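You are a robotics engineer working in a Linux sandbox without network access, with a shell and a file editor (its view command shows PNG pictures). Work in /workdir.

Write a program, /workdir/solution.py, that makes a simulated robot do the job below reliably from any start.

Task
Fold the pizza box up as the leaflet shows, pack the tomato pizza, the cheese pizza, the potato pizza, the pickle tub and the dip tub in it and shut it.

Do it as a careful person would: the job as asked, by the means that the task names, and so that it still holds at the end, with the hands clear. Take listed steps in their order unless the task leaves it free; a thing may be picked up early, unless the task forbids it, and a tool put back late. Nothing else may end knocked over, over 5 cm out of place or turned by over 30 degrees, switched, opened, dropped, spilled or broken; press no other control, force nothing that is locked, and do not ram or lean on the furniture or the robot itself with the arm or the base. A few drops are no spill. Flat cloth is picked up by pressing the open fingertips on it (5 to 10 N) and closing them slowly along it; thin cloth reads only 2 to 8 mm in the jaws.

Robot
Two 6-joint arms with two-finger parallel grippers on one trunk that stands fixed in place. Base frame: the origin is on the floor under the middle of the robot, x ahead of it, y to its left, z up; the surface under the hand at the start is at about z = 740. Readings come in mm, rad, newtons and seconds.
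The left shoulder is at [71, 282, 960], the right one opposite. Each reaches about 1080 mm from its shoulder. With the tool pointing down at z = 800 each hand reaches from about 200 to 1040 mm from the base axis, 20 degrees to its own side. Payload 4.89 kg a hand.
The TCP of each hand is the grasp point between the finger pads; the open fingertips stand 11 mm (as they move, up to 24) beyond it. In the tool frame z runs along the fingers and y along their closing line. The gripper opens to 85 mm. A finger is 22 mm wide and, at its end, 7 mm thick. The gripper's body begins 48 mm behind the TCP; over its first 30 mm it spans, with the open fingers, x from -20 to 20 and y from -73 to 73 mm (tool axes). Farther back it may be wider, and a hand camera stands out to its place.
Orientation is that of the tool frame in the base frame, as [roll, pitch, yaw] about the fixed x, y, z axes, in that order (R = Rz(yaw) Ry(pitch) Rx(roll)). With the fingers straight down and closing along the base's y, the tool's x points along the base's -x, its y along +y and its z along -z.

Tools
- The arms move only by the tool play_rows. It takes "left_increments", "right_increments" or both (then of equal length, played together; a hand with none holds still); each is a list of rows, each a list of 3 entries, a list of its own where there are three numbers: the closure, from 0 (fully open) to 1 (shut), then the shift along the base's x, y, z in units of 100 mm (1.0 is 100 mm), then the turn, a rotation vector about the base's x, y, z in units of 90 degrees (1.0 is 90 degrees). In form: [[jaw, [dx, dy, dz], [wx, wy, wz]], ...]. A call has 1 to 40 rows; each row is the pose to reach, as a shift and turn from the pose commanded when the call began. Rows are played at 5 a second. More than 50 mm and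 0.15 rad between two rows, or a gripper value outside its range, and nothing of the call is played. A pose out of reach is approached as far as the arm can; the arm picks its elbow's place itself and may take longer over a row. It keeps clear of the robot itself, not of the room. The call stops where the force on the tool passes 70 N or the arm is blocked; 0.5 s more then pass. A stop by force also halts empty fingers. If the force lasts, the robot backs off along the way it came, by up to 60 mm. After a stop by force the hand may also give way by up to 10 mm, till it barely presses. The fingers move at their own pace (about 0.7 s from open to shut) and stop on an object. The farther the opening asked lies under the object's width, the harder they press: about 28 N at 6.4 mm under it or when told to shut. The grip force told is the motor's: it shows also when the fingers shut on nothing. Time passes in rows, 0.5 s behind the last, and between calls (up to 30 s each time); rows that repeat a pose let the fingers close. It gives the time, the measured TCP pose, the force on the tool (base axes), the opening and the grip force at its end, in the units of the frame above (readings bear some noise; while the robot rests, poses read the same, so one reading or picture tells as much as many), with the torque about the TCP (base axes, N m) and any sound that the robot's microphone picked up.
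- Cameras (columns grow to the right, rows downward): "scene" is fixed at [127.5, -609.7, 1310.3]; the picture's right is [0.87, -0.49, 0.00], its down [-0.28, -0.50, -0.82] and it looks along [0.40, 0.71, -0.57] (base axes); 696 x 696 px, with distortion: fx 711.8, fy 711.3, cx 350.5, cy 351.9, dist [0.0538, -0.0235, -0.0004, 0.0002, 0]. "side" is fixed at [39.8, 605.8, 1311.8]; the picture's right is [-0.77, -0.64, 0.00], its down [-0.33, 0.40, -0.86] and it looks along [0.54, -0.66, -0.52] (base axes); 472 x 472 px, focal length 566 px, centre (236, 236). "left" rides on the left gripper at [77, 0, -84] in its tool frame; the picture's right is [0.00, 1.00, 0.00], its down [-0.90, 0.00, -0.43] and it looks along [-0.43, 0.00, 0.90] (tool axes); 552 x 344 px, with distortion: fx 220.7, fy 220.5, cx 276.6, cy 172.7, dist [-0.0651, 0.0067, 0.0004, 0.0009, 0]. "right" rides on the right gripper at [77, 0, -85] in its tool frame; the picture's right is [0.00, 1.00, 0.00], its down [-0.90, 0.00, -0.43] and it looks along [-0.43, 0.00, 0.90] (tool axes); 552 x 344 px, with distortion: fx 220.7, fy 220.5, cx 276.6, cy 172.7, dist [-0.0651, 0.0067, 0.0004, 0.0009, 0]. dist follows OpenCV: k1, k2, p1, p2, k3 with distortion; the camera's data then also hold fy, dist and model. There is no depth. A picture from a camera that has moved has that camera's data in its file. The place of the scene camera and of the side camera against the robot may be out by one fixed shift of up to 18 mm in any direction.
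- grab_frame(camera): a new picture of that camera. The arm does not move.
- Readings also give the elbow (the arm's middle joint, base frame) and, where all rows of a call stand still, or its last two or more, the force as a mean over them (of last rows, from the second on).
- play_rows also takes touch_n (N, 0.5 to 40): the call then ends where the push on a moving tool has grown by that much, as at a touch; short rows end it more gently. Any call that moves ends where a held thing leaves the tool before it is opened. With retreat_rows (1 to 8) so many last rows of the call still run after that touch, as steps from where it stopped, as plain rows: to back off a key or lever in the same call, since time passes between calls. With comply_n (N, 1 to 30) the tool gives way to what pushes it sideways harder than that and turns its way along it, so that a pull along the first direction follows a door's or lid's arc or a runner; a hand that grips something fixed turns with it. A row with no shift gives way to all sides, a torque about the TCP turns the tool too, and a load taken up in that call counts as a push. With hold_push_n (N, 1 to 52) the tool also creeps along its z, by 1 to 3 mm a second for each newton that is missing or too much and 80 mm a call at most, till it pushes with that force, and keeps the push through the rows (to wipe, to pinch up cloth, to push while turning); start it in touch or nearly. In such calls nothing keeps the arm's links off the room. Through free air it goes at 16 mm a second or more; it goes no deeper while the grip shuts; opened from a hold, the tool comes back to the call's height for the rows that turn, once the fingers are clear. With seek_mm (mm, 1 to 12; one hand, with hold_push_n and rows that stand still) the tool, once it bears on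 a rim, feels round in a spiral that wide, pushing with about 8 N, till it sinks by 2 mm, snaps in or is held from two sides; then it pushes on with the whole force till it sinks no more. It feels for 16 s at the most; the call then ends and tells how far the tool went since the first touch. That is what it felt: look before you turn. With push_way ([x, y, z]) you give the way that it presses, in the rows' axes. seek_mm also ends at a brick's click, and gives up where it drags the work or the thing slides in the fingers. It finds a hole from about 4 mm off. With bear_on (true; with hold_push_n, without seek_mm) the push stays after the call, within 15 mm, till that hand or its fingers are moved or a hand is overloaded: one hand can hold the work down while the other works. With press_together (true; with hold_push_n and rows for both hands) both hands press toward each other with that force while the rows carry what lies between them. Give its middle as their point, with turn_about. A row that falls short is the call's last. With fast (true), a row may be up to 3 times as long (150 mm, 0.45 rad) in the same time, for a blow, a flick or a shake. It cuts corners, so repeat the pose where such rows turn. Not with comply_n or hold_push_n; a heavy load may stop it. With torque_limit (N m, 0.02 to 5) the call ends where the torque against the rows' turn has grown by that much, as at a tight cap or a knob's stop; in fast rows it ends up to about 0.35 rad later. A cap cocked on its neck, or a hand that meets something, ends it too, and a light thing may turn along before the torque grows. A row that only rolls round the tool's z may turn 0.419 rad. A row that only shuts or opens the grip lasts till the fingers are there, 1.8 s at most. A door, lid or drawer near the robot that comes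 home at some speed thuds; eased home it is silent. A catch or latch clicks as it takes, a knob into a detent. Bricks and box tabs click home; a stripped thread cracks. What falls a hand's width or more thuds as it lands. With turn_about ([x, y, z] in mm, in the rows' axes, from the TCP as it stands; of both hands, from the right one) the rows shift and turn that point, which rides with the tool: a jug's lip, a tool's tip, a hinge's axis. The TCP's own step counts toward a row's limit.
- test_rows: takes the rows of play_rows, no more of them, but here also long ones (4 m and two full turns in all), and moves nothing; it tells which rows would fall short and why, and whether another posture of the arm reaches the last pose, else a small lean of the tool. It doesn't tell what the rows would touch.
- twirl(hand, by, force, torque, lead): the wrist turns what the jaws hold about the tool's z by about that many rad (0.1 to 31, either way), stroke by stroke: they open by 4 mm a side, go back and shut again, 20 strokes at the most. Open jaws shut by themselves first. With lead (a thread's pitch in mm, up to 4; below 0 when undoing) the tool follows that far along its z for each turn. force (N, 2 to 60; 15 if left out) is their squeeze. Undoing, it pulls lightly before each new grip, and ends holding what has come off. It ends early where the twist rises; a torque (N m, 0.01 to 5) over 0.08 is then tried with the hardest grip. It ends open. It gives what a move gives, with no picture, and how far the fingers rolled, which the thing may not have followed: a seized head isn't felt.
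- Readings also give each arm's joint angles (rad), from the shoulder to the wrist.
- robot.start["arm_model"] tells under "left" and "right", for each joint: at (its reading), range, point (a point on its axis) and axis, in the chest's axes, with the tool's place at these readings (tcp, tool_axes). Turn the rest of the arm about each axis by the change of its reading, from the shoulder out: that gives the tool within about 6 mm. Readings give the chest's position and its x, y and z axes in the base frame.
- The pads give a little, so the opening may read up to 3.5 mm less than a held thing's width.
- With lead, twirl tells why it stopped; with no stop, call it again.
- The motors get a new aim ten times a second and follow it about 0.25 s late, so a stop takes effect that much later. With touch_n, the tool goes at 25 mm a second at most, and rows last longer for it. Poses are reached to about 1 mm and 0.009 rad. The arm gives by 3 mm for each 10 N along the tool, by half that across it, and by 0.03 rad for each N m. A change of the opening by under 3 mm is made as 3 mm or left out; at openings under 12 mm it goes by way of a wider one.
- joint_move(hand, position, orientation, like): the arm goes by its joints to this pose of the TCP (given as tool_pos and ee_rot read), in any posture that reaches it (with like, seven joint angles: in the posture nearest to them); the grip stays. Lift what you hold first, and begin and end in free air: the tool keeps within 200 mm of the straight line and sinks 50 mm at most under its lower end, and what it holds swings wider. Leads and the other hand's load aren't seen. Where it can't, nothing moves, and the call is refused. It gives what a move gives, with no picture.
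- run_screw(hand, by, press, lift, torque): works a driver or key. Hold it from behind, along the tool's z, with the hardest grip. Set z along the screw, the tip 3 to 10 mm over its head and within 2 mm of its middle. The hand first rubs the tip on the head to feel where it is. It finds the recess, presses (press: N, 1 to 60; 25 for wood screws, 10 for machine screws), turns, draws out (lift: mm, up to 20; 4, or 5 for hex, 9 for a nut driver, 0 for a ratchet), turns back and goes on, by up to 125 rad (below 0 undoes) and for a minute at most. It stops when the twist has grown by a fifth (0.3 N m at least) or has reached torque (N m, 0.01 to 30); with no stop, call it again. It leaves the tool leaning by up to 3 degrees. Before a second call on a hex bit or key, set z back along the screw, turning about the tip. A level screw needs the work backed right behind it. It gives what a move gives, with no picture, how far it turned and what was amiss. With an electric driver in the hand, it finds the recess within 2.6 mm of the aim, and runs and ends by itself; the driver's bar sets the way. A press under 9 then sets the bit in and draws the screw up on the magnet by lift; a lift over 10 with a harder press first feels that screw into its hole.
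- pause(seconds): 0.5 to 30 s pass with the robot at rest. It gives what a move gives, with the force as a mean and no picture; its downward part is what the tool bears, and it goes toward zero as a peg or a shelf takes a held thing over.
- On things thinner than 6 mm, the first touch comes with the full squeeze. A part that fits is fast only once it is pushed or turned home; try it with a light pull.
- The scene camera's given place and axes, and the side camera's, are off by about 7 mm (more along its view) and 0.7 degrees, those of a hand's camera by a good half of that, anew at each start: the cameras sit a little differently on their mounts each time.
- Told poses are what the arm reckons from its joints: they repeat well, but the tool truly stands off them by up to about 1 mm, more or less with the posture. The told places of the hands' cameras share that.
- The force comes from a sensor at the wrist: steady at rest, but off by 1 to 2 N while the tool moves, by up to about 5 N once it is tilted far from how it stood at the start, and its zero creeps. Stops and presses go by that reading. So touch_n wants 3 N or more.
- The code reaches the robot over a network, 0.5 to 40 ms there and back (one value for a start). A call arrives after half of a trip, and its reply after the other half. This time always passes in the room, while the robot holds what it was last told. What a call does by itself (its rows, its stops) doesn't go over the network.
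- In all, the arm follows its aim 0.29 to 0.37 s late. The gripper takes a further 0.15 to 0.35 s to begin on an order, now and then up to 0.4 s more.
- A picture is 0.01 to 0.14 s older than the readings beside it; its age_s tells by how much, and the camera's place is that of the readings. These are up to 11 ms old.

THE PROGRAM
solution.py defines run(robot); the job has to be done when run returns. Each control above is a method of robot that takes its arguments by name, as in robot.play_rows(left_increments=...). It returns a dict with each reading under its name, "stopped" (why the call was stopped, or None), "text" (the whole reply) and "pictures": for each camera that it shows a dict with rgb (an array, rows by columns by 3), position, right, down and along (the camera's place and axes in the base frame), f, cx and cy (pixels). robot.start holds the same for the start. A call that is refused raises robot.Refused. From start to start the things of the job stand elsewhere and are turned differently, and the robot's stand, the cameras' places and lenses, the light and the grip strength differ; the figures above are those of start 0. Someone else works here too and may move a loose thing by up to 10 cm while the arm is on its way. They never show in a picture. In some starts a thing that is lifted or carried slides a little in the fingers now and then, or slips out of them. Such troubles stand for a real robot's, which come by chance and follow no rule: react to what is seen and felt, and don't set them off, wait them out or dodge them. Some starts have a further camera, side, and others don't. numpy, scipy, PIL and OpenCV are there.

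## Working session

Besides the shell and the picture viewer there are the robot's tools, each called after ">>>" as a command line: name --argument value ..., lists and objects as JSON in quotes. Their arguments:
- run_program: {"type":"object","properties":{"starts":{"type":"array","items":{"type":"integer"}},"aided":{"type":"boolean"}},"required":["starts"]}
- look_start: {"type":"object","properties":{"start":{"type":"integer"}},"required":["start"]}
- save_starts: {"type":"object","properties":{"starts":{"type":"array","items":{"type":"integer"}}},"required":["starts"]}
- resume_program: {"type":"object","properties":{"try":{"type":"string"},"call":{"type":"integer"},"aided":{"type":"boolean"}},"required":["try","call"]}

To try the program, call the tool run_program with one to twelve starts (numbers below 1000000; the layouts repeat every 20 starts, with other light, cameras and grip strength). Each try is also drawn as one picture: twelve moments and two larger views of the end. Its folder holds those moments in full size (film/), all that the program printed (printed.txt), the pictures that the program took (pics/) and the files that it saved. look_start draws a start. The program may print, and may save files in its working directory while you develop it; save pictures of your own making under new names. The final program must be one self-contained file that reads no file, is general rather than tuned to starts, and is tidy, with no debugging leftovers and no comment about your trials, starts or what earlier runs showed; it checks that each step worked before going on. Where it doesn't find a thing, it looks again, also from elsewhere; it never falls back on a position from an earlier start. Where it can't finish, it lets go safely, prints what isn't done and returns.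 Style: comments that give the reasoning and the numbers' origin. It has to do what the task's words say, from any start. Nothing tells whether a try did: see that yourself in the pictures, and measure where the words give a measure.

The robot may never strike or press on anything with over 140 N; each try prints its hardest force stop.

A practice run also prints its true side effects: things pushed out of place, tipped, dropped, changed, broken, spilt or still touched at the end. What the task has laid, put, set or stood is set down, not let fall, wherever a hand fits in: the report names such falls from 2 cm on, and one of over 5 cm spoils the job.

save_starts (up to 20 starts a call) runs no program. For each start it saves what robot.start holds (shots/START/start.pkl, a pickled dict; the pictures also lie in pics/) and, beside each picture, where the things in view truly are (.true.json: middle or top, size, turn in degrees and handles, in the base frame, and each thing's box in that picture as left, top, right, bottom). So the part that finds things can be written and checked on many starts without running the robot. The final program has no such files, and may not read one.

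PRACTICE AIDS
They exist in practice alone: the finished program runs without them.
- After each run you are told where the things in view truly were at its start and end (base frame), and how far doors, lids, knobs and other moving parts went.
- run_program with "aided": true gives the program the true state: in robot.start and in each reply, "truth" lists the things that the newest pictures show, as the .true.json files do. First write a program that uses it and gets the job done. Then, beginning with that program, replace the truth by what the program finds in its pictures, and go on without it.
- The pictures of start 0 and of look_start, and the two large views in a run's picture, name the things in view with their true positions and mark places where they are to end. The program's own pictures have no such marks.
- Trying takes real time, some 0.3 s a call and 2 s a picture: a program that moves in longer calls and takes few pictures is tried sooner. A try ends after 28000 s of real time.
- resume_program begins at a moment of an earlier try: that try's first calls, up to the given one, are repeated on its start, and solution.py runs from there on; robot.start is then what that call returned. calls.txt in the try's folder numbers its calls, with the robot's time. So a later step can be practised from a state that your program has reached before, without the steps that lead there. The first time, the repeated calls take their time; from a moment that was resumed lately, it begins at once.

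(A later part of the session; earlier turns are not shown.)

>>> run_program --starts '[4,6,11,13,15,0,1,7]' --aided true

```text
start 4: the program ran to its end; ended at 840 s after 440 calls; force stops 0; side effects: none; picture: runs/086_start4/film.png
truly, at the start (base frame, mm): pizza box middle [573.0, 74.0, 741.0], turned -179.0 degrees; tomato pizza middle [774.0, 33.0, 750.0], turned 125.0 degrees; pizza box inside top [573.0, 72.0, 743.0], turned -179.0 degrees; cheese pizza middle [790.0, -258.0, 750.0], turned 56.0 degrees; potato pizza middle [772.0, 156.0, 750.0], turned 110.0 degrees; pickle tub middle [729.0, 255.0, 750.0], turned -178.0 degrees; dip tub middle [765.0, -143.0, 750.0], turned 103.0 degrees; pizza box inner wall middle [569.0, 245.0, 741.0], turned to 0.0 degrees (shut 90.0, open 0.0); pizza box left lid wing middle [679.0, -154.0, 741.0], turned to 0.0 degrees (shut 90.0, open 0.0); pizza box wall top middle [569.0, 218.0, 741.0], turned to -0.0 degrees (shut 90.0, open 0.0); pizza box lid middle [578.0, -154.0, 741.0], turned to 0.0 degrees (shut 90.0, open 0.0); pizza box lid flap middle [581.0, -260.0, 741.0], turned to 0.0 degrees (shut 90.0, open 0.0); pizza box front wall middle [570.0, 190.0, 741.0], turned to -0.0 degrees (shut 90.0, open 0.0); pizza box left front ear middle [681.0, 194.0, 741.0], turned to -0.0 degrees (shut 90.0, open 0.0); pizza box left back ear middle [687.0, -39.0, 741.0], turned to 0.0 degrees (shut 90.0, open 0.0); pizza box back wall middle [576.0, -43.0, 741.0], turned to -0.0 degrees (shut 90.0, open 0.0)
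truly, at the end (base frame, mm): pizza box middle [561.0, 40.0, 741.0], turned -177.0 degrees; tomato pizza middle [518.0, 34.0, 753.0], turned 127.0 degrees; pizza box inside top [561.0, 38.0, 743.0], turned -177.0 degrees; cheese pizza middle [566.0, -10.0, 753.0], turned -30.0 degrees; potato pizza middle [604.0, 38.0, 753.0], turned 113.0 degrees; pickle tub middle [526.0, 90.0, 753.0], turned 95.0 degrees; dip tub middle [594.0, 92.0, 753.0], turned 47.0 degrees; pizza box wall top middle [556.0, 128.0, 791.0], turned to 85.5 degrees (shut 90.0, open 0.0); pizza box front wall middle [555.0, 131.0, 766.0], turned to 89.4 degrees (shut 90.0, open 0.0); pizza box inner wall middle [556.0, 124.0, 767.0], turned to 93.6 degrees (shut 90.0, open 0.0); pizza box back wall middle [566.0, -53.0, 766.0], turned to 87.5 degrees (shut 90.0, open 0.0); pizza box lid flap middle [556.0, 120.0, 768.0], turned to 86.5 degrees (shut 90.0, open 0.0); pizza box left front ear middle [612.0, 131.0, 766.0], turned to 89.6 degrees (shut 90.0, open 0.0); pizza box right front ear middle [499.0, 125.0, 766.0], turned to 89.6 degrees (shut 90.0, open 0.0); pizza box left back ear middle [625.0, -45.0, 766.0], turned to 89.5 degrees (shut 90.0, open 0.0); pizza box right back ear middle [507.0, -52.0, 766.0], turned to 89.5 degrees (shut 90.0, open 0.0)
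truly, parts that move: pizza box inner wall turns from 90 (shut) to 0 (open) degrees: 0 at the start, 0 to 108.6 on the way, 93.6 at the end; pizza box left lid wing turns from 90 (shut) to 0 (open) degrees: 0 at the start, 0 to 172 on the way, 93.6 at the end; pizza box wall top turns from 90 (shut) to 0 (open) degrees: -0 at the start, -0 to 97.5 on the way, 85.5 at the end; pizza box lid turns from 90 (shut) to 0 (open) degrees: 0 at the start, -0.2 to 93.2 on the way, 93.2 at the end; pizza box lid flap turns from 90 (shut) to 0 (open) degrees: 0 at the start, -1.3 to 101 on the way, 86.5 at the end; pizza box front wall turns from 90 (shut) to 0 (open) degrees: -0 at the start, -0.1 to 90.5 on the way, 89.4 at the end; pizza box left front ear turns from 90 (shut) to 0 (open) degrees: -0 at the start, -69.9 to 92.6 on the way, 89.6 at the end; pizza box left back ear turns from 90 (shut) to 0 (open) degrees: 0 at the start, -69.8 to 90 on the way, 89.5 at the end
While trying to fold a side wall: start_fold:6.
While the right hand was getting clear: a move stopped: out of reach.
While trying to lock the front wall: rise:1.
While trying to raise the lid: clamp:3.
While trying to crease a wing: roll_wing:3.
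While trying to shut the lid: swing_lid:2.
ALL DONE 440 calls

start 6: the program ran to its end; ended at 830 s after 449 calls; force stops 0; side effects: none; picture: runs/086_start6/film.png
truly, at the start (base frame, mm): pizza box middle [509.0, 21.0, 741.0], turned -170.0 degrees; tomato pizza middle [765.0, 108.0, 750.0], turned 124.0 degrees; pizza box inside top [510.0, 20.0, 743.0], turned -170.0 degrees; cheese pizza middle [728.0, -128.0, 750.0], turned 83.0 degrees; potato pizza middle [749.0, -263.0, 750.0], turned 123.0 degrees; pickle tub middle [718.0, -27.0, 750.0], turned 129.0 degrees; dip tub middle [611.0, -397.0, 750.0], turned 17.0 degrees; pizza box lid flap middle [566.0, -308.0, 741.0], turned to 0.0 degrees (shut 90.0, open 0.0); pizza box front wall middle [490.0, 136.0, 741.0], turned to -0.0 degrees (shut 90.0, open 0.0); pizza box left front ear middle [599.0, 156.0, 741.0], turned to -0.0 degrees (shut 90.0, open 0.0); small croquette middle [520.0, -515.0, 759.0], turned -90.0 degrees; pizza box wall top middle [485.0, 164.0, 741.0], turned to -0.0 degrees (shut 90.0, open 0.0); pizza box inner wall middle [480.0, 191.0, 741.0], turned to 0.0 degrees (shut 90.0, open 0.0); pizza box left side middle [619.0, 40.0, 741.0], turned to 0.0 degrees (shut 90.0, open 0.0); pizza box lid middle [548.0, -203.0, 741.0], turned to 0.0 degrees (shut 90.0, open 0.0); chicken bite middle [442.0, -510.0, 758.0], turned -90.0 degrees
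truly, at the end (base frame, mm): pizza box middle [502.0, -51.0, 741.0], turned -166.0 degrees; tomato pizza middle [459.0, -65.0, 753.0], turned 138.0 degrees; pizza box inside top [502.0, -53.0, 743.0], turned -166.0 degrees; cheese pizza middle [512.0, -97.0, 753.0], turned 7.0 degrees; potato pizza middle [542.0, -44.0, 753.0], turned 107.0 degrees; pickle tub middle [456.0, -9.0, 753.0], turned 54.0 degrees; dip tub middle [520.0, 6.0, 753.0], turned -54.0 degrees; pizza box wall top middle [481.0, 35.0, 791.0], turned to 86.5 degrees (shut 90.0, open 0.0); pizza box back wall middle [524.0, -141.0, 766.0], turned to 87.4 degrees (shut 90.0, open 0.0); pizza box front wall middle [480.0, 38.0, 766.0], turned to 89.4 degrees (shut 90.0, open 0.0); pizza box lid flap middle [483.0, 27.0, 769.0], turned to 86.8 degrees (shut 90.0, open 0.0); pizza box inner wall middle [481.0, 31.0, 767.0], turned to 92.7 degrees (shut 90.0, open 0.0); pizza box right front ear middle [425.0, 21.0, 766.0], turned to 89.6 degrees (shut 90.0, open 0.0); pizza box right back ear middle [465.0, -151.0, 766.0], turned to 89.4 degrees (shut 90.0, open 0.0); pizza box left front ear middle [536.0, 48.0, 766.0], turned to 89.6 degrees (shut 90.0, open 0.0); pizza box left back ear middle [580.0, -123.0, 766.0], turned to 89.5 degrees (shut 90.0, open 0.0)
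truly, parts that move: pizza box lid flap turns from 90 (shut) to 0 (open) degrees: 0 at the start, -2.8 to 100.6 on the way, 86.8 at the end; pizza box front wall turns from 90 (shut) to 0 (open) degrees: -0 at the start, -0.1 to 90.6 on the way, 89.4 at the end; pizza box left front ear turns from 90 (shut) to 0 (open) degrees: -0 at the start, -68 to 93.6 on the way, 89.6 at the end; pizza box wall top turns from 90 (shut) to 0 (open) degrees: -0 at the start, -0 to 97.3 on the way, 86.5 at the end; pizza box inner wall turns from 90 (shut) to 0 (open) degrees: 0 at the start, 0 to 108.3 on the way, 92.7 at the end; pizza box left side turns from 90 (shut) to 0 (open) degrees: 0 at the start, 0 to 159.4 on the way, 90.4 at the end; pizza box lid turns from 90 (shut) to 0 (open) degrees: 0 at the start, -1.6 to 92.9 on the way, 92.9 at the end; pizza box right lid wing turns from 90 (shut) to 0 (open) degrees: 0 at the start, -0.1 to 172 on the way, 94.1 at the end
While trying to fold a side wall: fold_side:1.
While trying to lock the front wall: rise:2.
While trying to lock the front wall: the box is no longer where it is held.
While trying to raise the lid: raise_lid:1.
While trying to crease a wing: roll_wing:4.
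While trying to shut the lid: swing_lid:4.
ALL DONE 449 calls

start 11: the program ran to its end; ended at 432 s after 243 calls; force stops 0; side effects: none; picture: runs/086_start11/film.png
truly, at the start (base frame, mm): pizza box middle [424.0, 160.0, 741.0], turned 7.0 degrees; tomato pizza middle [699.0, 132.0, 750.0], turned 115.0 degrees; pizza box inside top [423.0, 161.0, 743.0], turned 7.0 degrees; cheese pizza middle [646.0, 26.0, 750.0], turned -10.0 degrees; potato pizza middle [597.0, -68.0, 750.0], turned -82.0 degrees; pickle tub middle [720.0, 227.0, 750.0], turned 50.0 degrees; dip tub middle [650.0, -208.0, 750.0], turned -101.0 degrees; cheese potato price card middle [782.0, 518.0, 781.0], turned -90.0 degrees; card holder middle [781.0, 633.0, 811.0], turned -90.0 degrees; potato rack middle [602.0, 575.0, 765.0], turned -90.0 degrees; slotted block middle [782.0, 575.0, 754.0], turned -90.0 degrees; pizza box right lid wing middle [496.0, 401.0, 741.0], turned to 0.0 degrees (shut 90.0, open 0.0); pizza box right back ear middle [520.0, 288.0, 741.0], turned to 0.0 degrees (shut 90.0, open 0.0); small croquette middle [470.0, -365.0, 759.0], turned -90.0 degrees; leaflet middle [884.0, -21.0, 873.0], turned -90.0 degrees; sauce tub middle [582.0, -470.0, 755.0], turned -90.0 degrees
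truly, at the end (base frame, mm): pizza box middle [415.0, 184.0, 741.0], turned 6.0 degrees; tomato pizza middle [699.0, 132.0, 750.0], turned 115.0 degrees; pizza box inside top [415.0, 186.0, 743.0], turned 6.0 degrees; cheese pizza middle [646.0, 26.0, 750.0], turned -10.0 degrees; potato pizza middle [597.0, -68.0, 750.0], turned -82.0 degrees; pickle tub middle [720.0, 227.0, 750.0], turned 50.0 degrees; dip tub middle [650.0, -208.0, 750.0], turned -101.0 degrees; pizza box inner wall middle [429.0, 52.0, 796.0], turned to 19.7 degrees (shut 90.0, open 0.0); pizza box wall top middle [429.0, 50.0, 769.0], turned to 48.1 degrees (shut 90.0, open 0.0); pizza box lid flap middle [380.0, 516.0, 741.0], turned to 0.0 degrees (shut 90.0, open 0.0); pizza box front wall middle [427.0, 72.0, 753.0], turned to 28.9 degrees (shut 90.0, open 0.0); pizza box left front ear middle [367.0, 88.0, 766.0], turned to 85.2 degrees (shut 90.0, open 0.0); pizza box right front ear middle [481.0, 100.0, 766.0], turned to 85.6 degrees (shut 90.0, open 0.0); pizza box lid middle [391.0, 410.0, 742.0], turned to -0.2 degrees (shut 90.0, open 0.0); pizza box right lid wing middle [491.0, 424.0, 742.0], turned to -0.0 degrees (shut 90.0, open 0.0); pizza box left lid wing middle [290.0, 403.0, 742.0], turned to 0.0 degrees (shut 90.0, open 0.0)
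truly, parts that move: pizza box right lid wing turns from 90 (shut) to 0 (open) degrees: 0 at the start, 0 to 0 on the way, -0 at the end; pizza box right back ear turns from 90 (shut) to 0 (open) degrees: 0 at the start, -71.3 to 86.4 on the way, 85.9 at the end; pizza box back wall turns from 90 (shut) to 0 (open) degrees: -0 at the start, -0 to 0.4 on the way, 0.2 at the end; pizza box right side turns from 90 (shut) to 0 (open) degrees: -0 at the start, -0 to 158.6 on the way, 90.3 at the end; pizza box left side turns from 90 (shut) to 0 (open) degrees: -0 at the start, -0 to 158.6 on the way, 90.1 at the end; pizza box front wall turns from 90 (shut) to 0 (open) degrees: -0 at the start, -0.1 to 90.5 on the way, 28.9 at the end; pizza box left back ear turns from 90 (shut) to 0 (open) degrees: 0 at the start, -71.4 to 85.5 on the way, 84.9 at the end; pizza box wall top turns from 90 (shut) to 0 (open) degrees: 0 at the start, 0 to 50.4 on the way, 48.1 at the end
While trying to lock the front wall: roll_front:2.
FAILED in fold_front could not lock the front wall

start 13: the program ran to its end; ended at 747 s after 398 calls; force stops 0; side effects: none; picture: runs/086_start13/film.png
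truly, at the start (base frame, mm): pizza box middle [459.0, -48.0, 741.0], turned 159.0 degrees; tomato pizza middle [697.0, 52.0, 750.0], turned -72.0 degrees; pizza box inside top [459.0, -50.0, 743.0], turned 159.0 degrees; cheese pizza middle [726.0, -78.0, 750.0], turned 173.0 degrees; potato pizza middle [694.0, -168.0, 750.0], turned 1.0 degrees; pickle tub middle [696.0, 156.0, 750.0], turned 97.0 degrees; dip tub middle [603.0, -250.0, 750.0], turned 53.0 degrees; cheese potato price card middle [782.0, 418.0, 781.0], turned -90.0 degrees; pizza box inner wall middle [520.0, 112.0, 741.0], turned to 0.0 degrees (shut 90.0, open 0.0); card holder middle [781.0, 533.0, 811.0], turned -90.0 degrees; pizza box left front ear middle [605.0, 22.0, 741.0], turned to -0.0 degrees (shut 90.0, open 0.0); pizza box wall top middle [510.0, 87.0, 741.0], turned to -0.0 degrees (shut 90.0, open 0.0); potato rack middle [602.0, 475.0, 765.0], turned -90.0 degrees; slotted block middle [782.0, 475.0, 754.0], turned -90.0 degrees; pizza box left back ear middle [522.0, -196.0, 741.0], turned to 0.0 degrees (shut 90.0, open 0.0); pizza box left lid wing middle [473.0, -300.0, 741.0], turned to 0.0 degrees (shut 90.0, open 0.0)
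truly, at the end (base frame, mm): pizza box middle [465.0, -48.0, 741.0], turned 172.0 degrees; tomato pizza middle [418.0, -27.0, 753.0], turned -82.0 degrees; pizza box inside top [465.0, -49.0, 743.0], turned 172.0 degrees; cheese pizza middle [461.0, -68.0, 753.0], turned 79.0 degrees; potato pizza middle [514.0, -40.0, 753.0], turned -5.0 degrees; pickle tub middle [441.0, 17.0, 753.0], turned -5.0 degrees; dip tub middle [507.0, 8.0, 753.0], turned -38.0 degrees; pizza box wall top middle [478.0, 40.0, 791.0], turned to 87.4 degrees (shut 90.0, open 0.0); pizza box lid flap middle [477.0, 32.0, 785.0], turned to 89.2 degrees (shut 90.0, open 0.0); pizza box back wall middle [451.0, -139.0, 766.0], turned to 87.0 degrees (shut 90.0, open 0.0); pizza box front wall middle [479.0, 43.0, 766.0], turned to 89.5 degrees (shut 90.0, open 0.0); pizza box inner wall middle [478.0, 37.0, 767.0], turned to 93.0 degrees (shut 90.0, open 0.0); pizza box right front ear middle [421.0, 48.0, 766.0], turned to 89.6 degrees (shut 90.0, open 0.0); pizza box right back ear middle [394.0, -126.0, 766.0], turned to 89.4 degrees (shut 90.0, open 0.0); pizza box left back ear middle [511.0, -144.0, 766.0], turned to 89.4 degrees (shut 90.0, open 0.0); pizza box lid middle [464.0, -55.0, 798.0], turned to 88.2 degrees (shut 90.0, open 0.0)
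truly, parts that move: pizza box inner wall turns from 90 (shut) to 0 (open) degrees: 0 at the start, 0 to 108.1 on the way, 93 at the end; pizza box left front ear turns from 90 (shut) to 0 (open) degrees: -0 at the start, -71.1 to 90.9 on the way, 89.6 at the end; pizza box wall top turns from 90 (shut) to 0 (open) degrees: -0 at the start, -0 to 97.4 on the way, 87.4 at the end; pizza box left back ear turns from 90 (shut) to 0 (open) degrees: 0 at the start, -71.1 to 90 on the way, 89.4 at the end; pizza box left lid wing turns from 90 (shut) to 0 (open) degrees: 0 at the start, 0 to 172 on the way, 92.3 at the end; pizza box back wall turns from 90 (shut) to 0 (open) degrees: -0 at the start, -0 to 90.5 on the way, 87 at the end; pizza box lid turns from 90 (shut) to 0 (open) degrees: 0 at the start, -0.3 to 88.5 on the way, 88.2 at the end; pizza box right front ear turns from 90 (shut) to 0 (open) degrees: -0 at the start, -72.2 to 90.2 on the way, 89.6 at the end
While trying to lock the front wall: roll_front:3.
While trying to raise the lid: raise_lid:5.
While trying to fold a wing in: crimp_wing:7.
While trying to shut the lid: tuck_flap:4.
ALL DONE 398 calls

start 15: the program ran to its end; ended at 748 s after 393 calls; force stops 0; side effects: none; picture: runs/086_start15/film.png
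truly, at the start (base frame, mm): pizza box middle [532.0, 122.0, 741.0], turned 159.0 degrees; tomato pizza middle [729.0, 100.0, 750.0], turned -115.0 degrees; pizza box inside top [531.0, 120.0, 743.0], turned 159.0 degrees; cheese pizza middle [713.0, -89.0, 750.0], turned -64.0 degrees; potato pizza middle [754.0, -239.0, 750.0], turned 116.0 degrees; pickle tub middle [754.0, 218.0, 750.0], turned -99.0 degrees; dip tub middle [791.0, -134.0, 750.0], turned 176.0 degrees; pizza box inner wall middle [594.0, 282.0, 741.0], turned to 0.0 degrees (shut 90.0, open 0.0); pizza box wall top middle [584.0, 256.0, 741.0], turned to -0.0 degrees (shut 90.0, open 0.0); potato rack middle [652.0, 525.0, 765.0], turned -90.0 degrees; pizza box front wall middle [574.0, 230.0, 741.0], turned to -0.0 degrees (shut 90.0, open 0.0); pizza box right front ear middle [471.0, 272.0, 741.0], turned to 0.0 degrees (shut 90.0, open 0.0); pizza box left front ear middle [678.0, 192.0, 741.0], turned to -0.0 degrees (shut 90.0, open 0.0); cheese potato price card middle [832.0, 468.0, 781.0], turned -90.0 degrees; card holder middle [831.0, 583.0, 811.0], turned -90.0 degrees; pizza box left lid wing middle [543.0, -129.0, 741.0], turned to 0.0 degrees (shut 90.0, open 0.0)
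truly, at the end (base frame, mm): pizza box middle [535.0, 127.0, 741.0], turned 160.0 degrees; pizza box inside top [535.0, 126.0, 743.0], turned 160.0 degrees; cheese pizza middle [520.0, 86.0, 753.0], turned -175.0 degrees; potato pizza middle [576.0, 113.0, 753.0], turned 96.0 degrees; dip tub middle [589.0, 172.0, 755.0], turned 65.0 degrees; pizza box wall top middle [566.0, 210.0, 791.0], turned to 87.0 degrees (shut 90.0, open 0.0); pizza box lid flap middle [563.0, 203.0, 785.0], turned to 89.2 degrees (shut 90.0, open 0.0); pizza box back wall middle [503.0, 40.0, 766.0], turned to 87.1 degrees (shut 90.0, open 0.0); pizza box front wall middle [567.0, 214.0, 766.0], turned to 89.5 degrees (shut 90.0, open 0.0); pizza box inner wall middle [565.0, 207.0, 767.0], turned to 93.3 degrees (shut 90.0, open 0.0); pizza box left front ear middle [619.0, 191.0, 766.0], turned to 89.6 degrees (shut 90.0, open 0.0); pizza box right back ear middle [449.0, 65.0, 766.0], turned to 89.4 degrees (shut 90.0, open 0.0); pizza box left back ear middle [560.0, 24.0, 766.0], turned to 89.4 degrees (shut 90.0, open 0.0); pizza box lid middle [533.0, 120.0, 797.0], turned to 88.3 degrees (shut 90.0, open 0.0); pizza box left lid wing middle [610.0, 97.0, 779.0], turned to 94.9 degrees (shut 90.0, open 0.0); pizza box right lid wing middle [459.0, 153.0, 779.0], turned to 93.7 degrees (shut 90.0, open 0.0)
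truly, parts that move: pizza box inner wall turns from 90 (shut) to 0 (open) degrees: 0 at the start, 0 to 107.9 on the way, 93.3 at the end; pizza box wall top turns from 90 (shut) to 0 (open) degrees: -0 at the start, -0 to 97.5 on the way, 87 at the end; pizza box front wall turns from 90 (shut) to 0 (open) degrees: -0 at the start, -0.1 to 90.6 on the way, 89.5 at the end; pizza box right front ear turns from 90 (shut) to 0 (open) degrees: 0 at the start, -71 to 90.5 on the way, 89.6 at the end; pizza box left front ear turns from 90 (shut) to 0 (open) degrees: -0 at the start, -68.3 to 92 on the way, 89.6 at the end; pizza box left lid wing turns from 90 (shut) to 0 (open) degrees: 0 at the start, 0 to 172 on the way, 94.9 at the end; pizza box lid flap turns from 90 (shut) to 0 (open) degrees: 0 at the start, -1.3 to 99.2 on the way, 89.2 at the end; pizza box right side turns from 90 (shut) to 0 (open) degrees: 0 at the start, 0 to 158.5 on the way, 90.1 at the end
While trying to lock the front wall: tuck_front:5.
While the right hand was getting clear: a move stopped: out of reach.
While trying to lock the front wall: the box is no longer where it is held.
While trying to fold the flap: fold_flap:3.
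While trying to shut the lid: tuck_flap:5.
ALL DONE 393 calls

start 0: the program ran to its end; ended at 434 s after 213 calls; force stops 5, the hardest at 84 N; side effects: none; picture: runs/086_start0/film.png
truly, at the start (base frame, mm): pizza box middle [463.0, 76.0, 741.0], turned 148.0 degrees; tomato pizza middle [693.0, 111.0, 750.0], turned 94.0 degrees; pizza box inside top [462.0, 75.0, 743.0], turned 148.0 degrees; cheese pizza middle [654.0, 22.0, 750.0], turned 177.0 degrees; potato pizza middle [672.0, -62.0, 750.0], turned 176.0 degrees; pickle tub middle [717.0, 243.0, 750.0], turned 5.0 degrees; dip tub middle [600.0, -226.0, 750.0], turned 106.0 degrees; pizza box inner wall middle [553.0, 222.0, 741.0], turned to 0.0 degrees (shut 90.0, open 0.0); pizza box wall top middle [538.0, 199.0, 741.0], turned to -0.0 degrees (shut 90.0, open 0.0); pizza box right front ear middle [430.0, 235.0, 741.0], turned to -0.0 degrees (shut 90.0, open 0.0); pizza box front wall middle [524.0, 175.0, 741.0], turned to -0.0 degrees (shut 90.0, open 0.0); small croquette middle [470.0, -365.0, 759.0], turned -90.0 degrees; pizza box left lid wing middle [428.0, -173.0, 741.0], turned to 0.0 degrees (shut 90.0, open 0.0); sauce tub middle [582.0, -470.0, 755.0], turned -90.0 degrees; chicken bite middle [392.0, -360.0, 758.0], turned -90.0 degrees; pizza box left back ear middle [497.0, -80.0, 741.0], turned to 0.0 degrees (shut 90.0, open 0.0)
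truly, at the end (base frame, mm): pizza box middle [455.0, 92.0, 741.0], turned 153.0 degrees; tomato pizza middle [693.0, 111.0, 750.0], turned 94.0 degrees; pizza box inside top [454.0, 91.0, 743.0], turned 153.0 degrees; cheese pizza middle [654.0, 22.0, 750.0], turned 177.0 degrees; potato pizza middle [672.0, -62.0, 750.0], turned 176.0 degrees; pickle tub middle [717.0, 243.0, 750.0], turned 5.0 degrees; dip tub middle [600.0, -226.0, 750.0], turned 106.0 degrees; pizza box inner wall middle [501.0, 180.0, 795.0], turned to 59.3 degrees (shut 90.0, open 0.0); pizza box wall top middle [511.0, 201.0, 783.0], turned to 49.3 degrees (shut 90.0, open 0.0); pizza box lid flap middle [301.0, -204.0, 742.0], turned to 0.0 degrees (shut 90.0, open 0.0); pizza box front wall middle [504.0, 188.0, 761.0], turned to 50.8 degrees (shut 90.0, open 0.0); pizza box right front ear middle [446.0, 197.0, 765.0], turned to 88.6 degrees (shut 90.0, open 0.0); pizza box left front ear middle [546.0, 145.0, 765.0], turned to 88.6 degrees (shut 90.0, open 0.0); pizza box lid middle [350.0, -109.0, 742.0], turned to -0.0 degrees (shut 90.0, open 0.0); pizza box left lid wing middle [439.0, -159.0, 742.0], turned to 0.0 degrees (shut 90.0, open 0.0); pizza box right lid wing middle [259.0, -66.0, 742.0], turned to -0.0 degrees (shut 90.0, open 0.0)
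truly, parts that move: pizza box inner wall turns from 90 (shut) to 0 (open) degrees: 0 at the start, 0 to 103.4 on the way, 59.3 at the end; pizza box wall top turns from 90 (shut) to 0 (open) degrees: -0 at the start, -0 to 97.6 on the way, 49.3 at the end; pizza box right front ear turns from 90 (shut) to 0 (open) degrees: -0 at the start, -71.1 to 116.2 on the way, 88.6 at the end; pizza box front wall turns from 90 (shut) to 0 (open) degrees: -0 at the start, -0.1 to 90.5 on the way, 50.8 at the end; pizza box left lid wing turns from 90 (shut) to 0 (open) degrees: 0 at the start, 0 to 0 on the way, 0 at the end; pizza box left back ear turns from 90 (shut) to 0 (open) degrees: 0 at the start, -69.2 to 86.2 on the way, 85.7 at the end; pizza box right side turns from 90 (shut) to 0 (open) degrees: 0 at the start, 0 to 158.5 on the way, 91.9 at the end; pizza box lid turns from 90 (shut) to 0 (open) degrees: -0 at the start, -0.2 to -0 on the way, -0 at the end
While trying to lock the front wall: tuck_front:10.
While the right hand was getting clear: a move stopped: out of reach.
While trying to lock the front wall: a move stopped: stopped in row 6 (left hand): the force on the tool passed its limit at 84 N (the readings are from after the stop); the commanded pose is now the measured one.
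While the right hand was getting clear: a move stopped: out of reach.
While trying to lock the front wall: a move stopped: stopped in row 6 (left hand): the force on the tool passed its limit at 78 N (the readings are from after the stop); the commanded pose is now the measured one.
While the right hand was getting clear: a move stopped: out of reach.
While trying to lock the front wall: a move stopped: stopped in row 6 (left hand): the force on the tool passed its limit at 80 N (the readings are from after the stop); the commanded pose is now the measured one.
While the right hand was getting clear: a move stopped: out of reach.
While trying to lock the front wall: a move stopped: stopped in row 6 (left hand): the force on the tool passed its limit at 80 N (the readings are from after the stop); the commanded pose is now the measured one.
While the right hand was getting clear: a move stopped: out of reach.
While trying to lock the front wall: a move stopped: stopped in row 6 (left hand): the force on the tool passed its limit at 79 N (the readings are from after the stop); the commanded pose is now the measured one.
While the right hand was getting clear: a move stopped: out of reach.
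FAILED in fold_front could not lock the front wall

start 1: the program ran to its end; ended at 800 s after 439 calls; force stops 0; side effects: none; picture: runs/086_start1/film.png
truly, at the start (base frame, mm): pizza box middle [446.0, 108.0, 741.0], turned -175.0 degrees; tomato pizza middle [715.0, 140.0, 750.0], turned 161.0 degrees; pizza box inside top [446.0, 106.0, 743.0], turned -175.0 degrees; cheese pizza middle [709.0, 32.0, 750.0], turned 150.0 degrees; potato pizza middle [713.0, -93.0, 750.0], turned 161.0 degrees; pickle tub middle [677.0, 241.0, 750.0], turned 35.0 degrees; dip tub middle [715.0, -184.0, 750.0], turned -140.0 degrees; pizza box left front ear middle [547.0, 234.0, 741.0], turned to -0.0 degrees (shut 90.0, open 0.0); pizza box left lid wing middle [565.0, -114.0, 741.0], turned to 0.0 degrees (shut 90.0, open 0.0); pizza box inner wall middle [433.0, 279.0, 741.0], turned to 0.0 degrees (shut 90.0, open 0.0); pizza box wall top middle [435.0, 252.0, 741.0], turned to -0.0 degrees (shut 90.0, open 0.0); pizza box front wall middle [437.0, 224.0, 741.0], turned to -0.0 degrees (shut 90.0, open 0.0); pizza box left side middle [557.0, 117.0, 741.0], turned to 0.0 degrees (shut 90.0, open 0.0); pizza box lid flap middle [473.0, -225.0, 741.0], turned to 0.0 degrees (shut 90.0, open 0.0); pizza box lid middle [464.0, -119.0, 741.0], turned to 0.0 degrees (shut 90.0, open 0.0); pizza box left back ear middle [566.0, 1.0, 741.0], turned to 0.0 degrees (shut 90.0, open 0.0)
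truly, at the end (base frame, mm): pizza box middle [443.0, 101.0, 741.0], turned -178.0 degrees; tomato pizza middle [399.0, 97.0, 753.0], turned 164.0 degrees; pizza box inside top [443.0, 99.0, 743.0], turned -178.0 degrees; cheese pizza middle [446.0, 54.0, 753.0], turned 61.0 degrees; potato pizza middle [488.0, 100.0, 753.0], turned 164.0 degrees; pickle tub middle [409.0, 153.0, 753.0], turned -53.0 degrees; dip tub middle [476.0, 154.0, 753.0], turned 133.0 degrees; pizza box wall top middle [439.0, 189.0, 791.0], turned to 86.3 degrees (shut 90.0, open 0.0); pizza box back wall middle [447.0, 8.0, 766.0], turned to 87.5 degrees (shut 90.0, open 0.0); pizza box front wall middle [439.0, 192.0, 766.0], turned to 89.4 degrees (shut 90.0, open 0.0); pizza box inner wall middle [439.0, 185.0, 767.0], turned to 92.9 degrees (shut 90.0, open 0.0); pizza box lid flap middle [439.0, 181.0, 768.0], turned to 86.4 degrees (shut 90.0, open 0.0); pizza box left back ear middle [506.0, 15.0, 766.0], turned to 89.4 degrees (shut 90.0, open 0.0); pizza box left front ear middle [496.0, 191.0, 766.0], turned to 89.6 degrees (shut 90.0, open 0.0); pizza box right front ear middle [382.0, 186.0, 766.0], turned to 89.6 degrees (shut 90.0, open 0.0); pizza box right back ear middle [388.0, 10.0, 766.0], turned to 89.4 degrees (shut 90.0, open 0.0)
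truly, parts that move: pizza box left front ear turns from 90 (shut) to 0 (open) degrees: -0 at the start, -69.8 to 90.9 on the way, 89.6 at the end; pizza box left lid wing turns from 90 (shut) to 0 (open) degrees: 0 at the start, 0 to 172 on the way, 94.3 at the end; pizza box inner wall turns from 90 (shut) to 0 (open) degrees: 0 at the start, 0 to 108.8 on the way, 92.9 at the end; pizza box wall top turns from 90 (shut) to 0 (open) degrees: -0 at the start, -0 to 97.6 on the way, 86.3 at the end; pizza box front wall turns from 90 (shut) to 0 (open) degrees: -0 at the start, -0.1 to 90.5 on the way, 89.4 at the end; pizza box left side turns from 90 (shut) to 0 (open) degrees: 0 at the start, 0 to 158.1 on the way, 89.8 at the end; pizza box lid flap turns from 90 (shut) to 0 (open) degrees: 0 at the start, -1.3 to 100 on the way, 86.4 at the end; pizza box lid turns from 90 (shut) to 0 (open) degrees: 0 at the start, -0.2 to 93.3 on the way, 93.3 at the end
While trying to lock the front wall: seat_tabs:1.
While trying to raise the lid: swivel:2.
While trying to pack the tomato pizza: move_load:2.
While trying to shut the lid: tuck_flap:3.
ALL DONE 439 calls

start 7: the program ran to its end; ended at 895 s after 471 calls; force stops 0; side effects: pz potato was dropped, not set down; potato pizza was let fall 8 cm into its place; picture: runs/086_start7/film.png
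truly, at the start (base frame, mm): pizza box middle [486.0, 135.0, 741.0], turned -156.0 degrees; tomato pizza middle [719.0, 156.0, 750.0], turned 158.0 degrees; pizza box inside top [487.0, 133.0, 743.0], turned -156.0 degrees; cheese pizza middle [759.0, 45.0, 750.0], turned 160.0 degrees; potato pizza middle [760.0, -153.0, 750.0], turned 118.0 degrees; pickle tub middle [747.0, 258.0, 750.0], turned -144.0 degrees; dip tub middle [684.0, -278.0, 750.0], turned 135.0 degrees; pizza box lid flap middle [620.0, -171.0, 741.0], turned to 0.0 degrees (shut 90.0, open 0.0); pizza box left front ear middle [540.0, 287.0, 741.0], turned to -0.0 degrees (shut 90.0, open 0.0); pizza box lid middle [577.0, -73.0, 741.0], turned to 0.0 degrees (shut 90.0, open 0.0); pizza box left side middle [588.0, 180.0, 741.0], turned to 0.0 degrees (shut 90.0, open 0.0); small croquette middle [520.0, -365.0, 759.0], turned -90.0 degrees; pizza box left lid wing middle [671.0, -36.0, 741.0], turned to 0.0 degrees (shut 90.0, open 0.0); pizza box right lid wing middle [486.0, -117.0, 741.0], turned to 0.0 degrees (shut 90.0, open 0.0); sauce tub middle [632.0, -470.0, 755.0], turned -90.0 degrees; chicken bite middle [442.0, -360.0, 758.0], turned -90.0 degrees
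truly, at the end (base frame, mm): pizza box middle [527.0, 25.0, 741.0], turned -156.0 degrees; tomato pizza middle [489.0, 5.0, 753.0], turned -177.0 degrees; pizza box inside top [528.0, 23.0, 743.0], turned -156.0 degrees; cheese pizza middle [547.0, -19.0, 753.0], turned 95.0 degrees; potato pizza middle [756.0, -122.0, 750.0], turned 118.0 degrees; pickle tub middle [747.0, 258.0, 750.0], turned -144.0 degrees; dip tub middle [698.0, -307.0, 750.0], turned 140.0 degrees; pizza box lid flap middle [640.0, -225.0, 887.0], turned to 56.7 degrees (shut 90.0, open 0.0); pizza box lid middle [611.0, -161.0, 817.0], turned to 2.9 degrees (shut 90.0, open 0.0); pizza box left lid wing middle [681.0, -121.0, 835.0], turned to 95.0 degrees (shut 90.0, open 0.0); pizza box right lid wing middle [536.0, -186.0, 835.0], turned to 99.8 degrees (shut 90.0, open 0.0); pizza box wall top middle [491.0, 105.0, 791.0], turned to 87.9 degrees (shut 90.0, open 0.0); pizza box front wall middle [489.0, 108.0, 766.0], turned to 89.4 degrees (shut 90.0, open 0.0); pizza box inner wall middle [492.0, 102.0, 767.0], turned to 91.3 degrees (shut 90.0, open 0.0); pizza box right front ear middle [438.0, 82.0, 766.0], turned to 89.6 degrees (shut 90.0, open 0.0); pizza box left front ear middle [543.0, 129.0, 766.0], turned to 89.6 degrees (shut 90.0, open 0.0)
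truly, parts that move: pizza box lid flap turns from 90 (shut) to 0 (open) degrees: 0 at the start, -1.3 to 56.8 on the way, 56.7 at the end; pizza box left front ear turns from 90 (shut) to 0 (open) degrees: -0 at the start, -70.4 to 92.4 on the way, 89.6 at the end; pizza box lid turns from 90 (shut) to 0 (open) degrees: 0 at the start, -1.6 to 14.2 on the way, 2.9 at the end; pizza box left side turns from 90 (shut) to 0 (open) degrees: 0 at the start, 0 to 158.3 on the way, 89.9 at the end; pizza box left lid wing turns from 90 (shut) to 0 (open) degrees: 0 at the start, 0 to 172 on the way, 95 at the end; pizza box right lid wing turns from 90 (shut) to 0 (open) degrees: 0 at the start, 0 to 172 on the way, 99.8 at the end; pizza box front wall turns from 90 (shut) to 0 (open) degrees: -0 at the start, -0.1 to 90.5 on the way, 89.4 at the end; pizza box wall top turns from 90 (shut) to 0 (open) degrees: -0 at the start, -0 to 97.2 on the way, 87.9 at the end
While trying to lock the front wall: rise:1.
While trying to lock the front wall: rise:2.
While trying to lock the front wall: the box is no longer where it is held.
While trying to fold a wing in: crimp_wing:2.
While trying to pack the tomato pizza: move_load:4.
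While trying to pack the potato pizza: the potato pizza slipped out.
While trying to pack the potato pizza: there is no room for the fingers round the potato pizza.
While trying to pack the potato pizza: there is no room for the fingers round the potato pizza.
While trying to pack the potato pizza: there is no room for the fingers round the potato pizza.
While trying to pack the potato pizza: there is no room for the fingers round the potato pizza.
While trying to pack the potato pizza: there is no room for the fingers round the potato pizza.
FAILED in pack could not pack the potato pizza
```

```bash
cd /workdir && wc -l src/*.py
```

```text
  155 src/a_base.py
  218 src/b_vision.py
  144 src/c_food.py
   87 src/d_arms.py
  203 src/e_job.py
  314 src/f_tray.py
  228 src/g_lid.py
  370 src/h_pack.py
  109 src/i_close.py
   24 src/j_run.py
  101 src/z_debug.py
 1953 total
```

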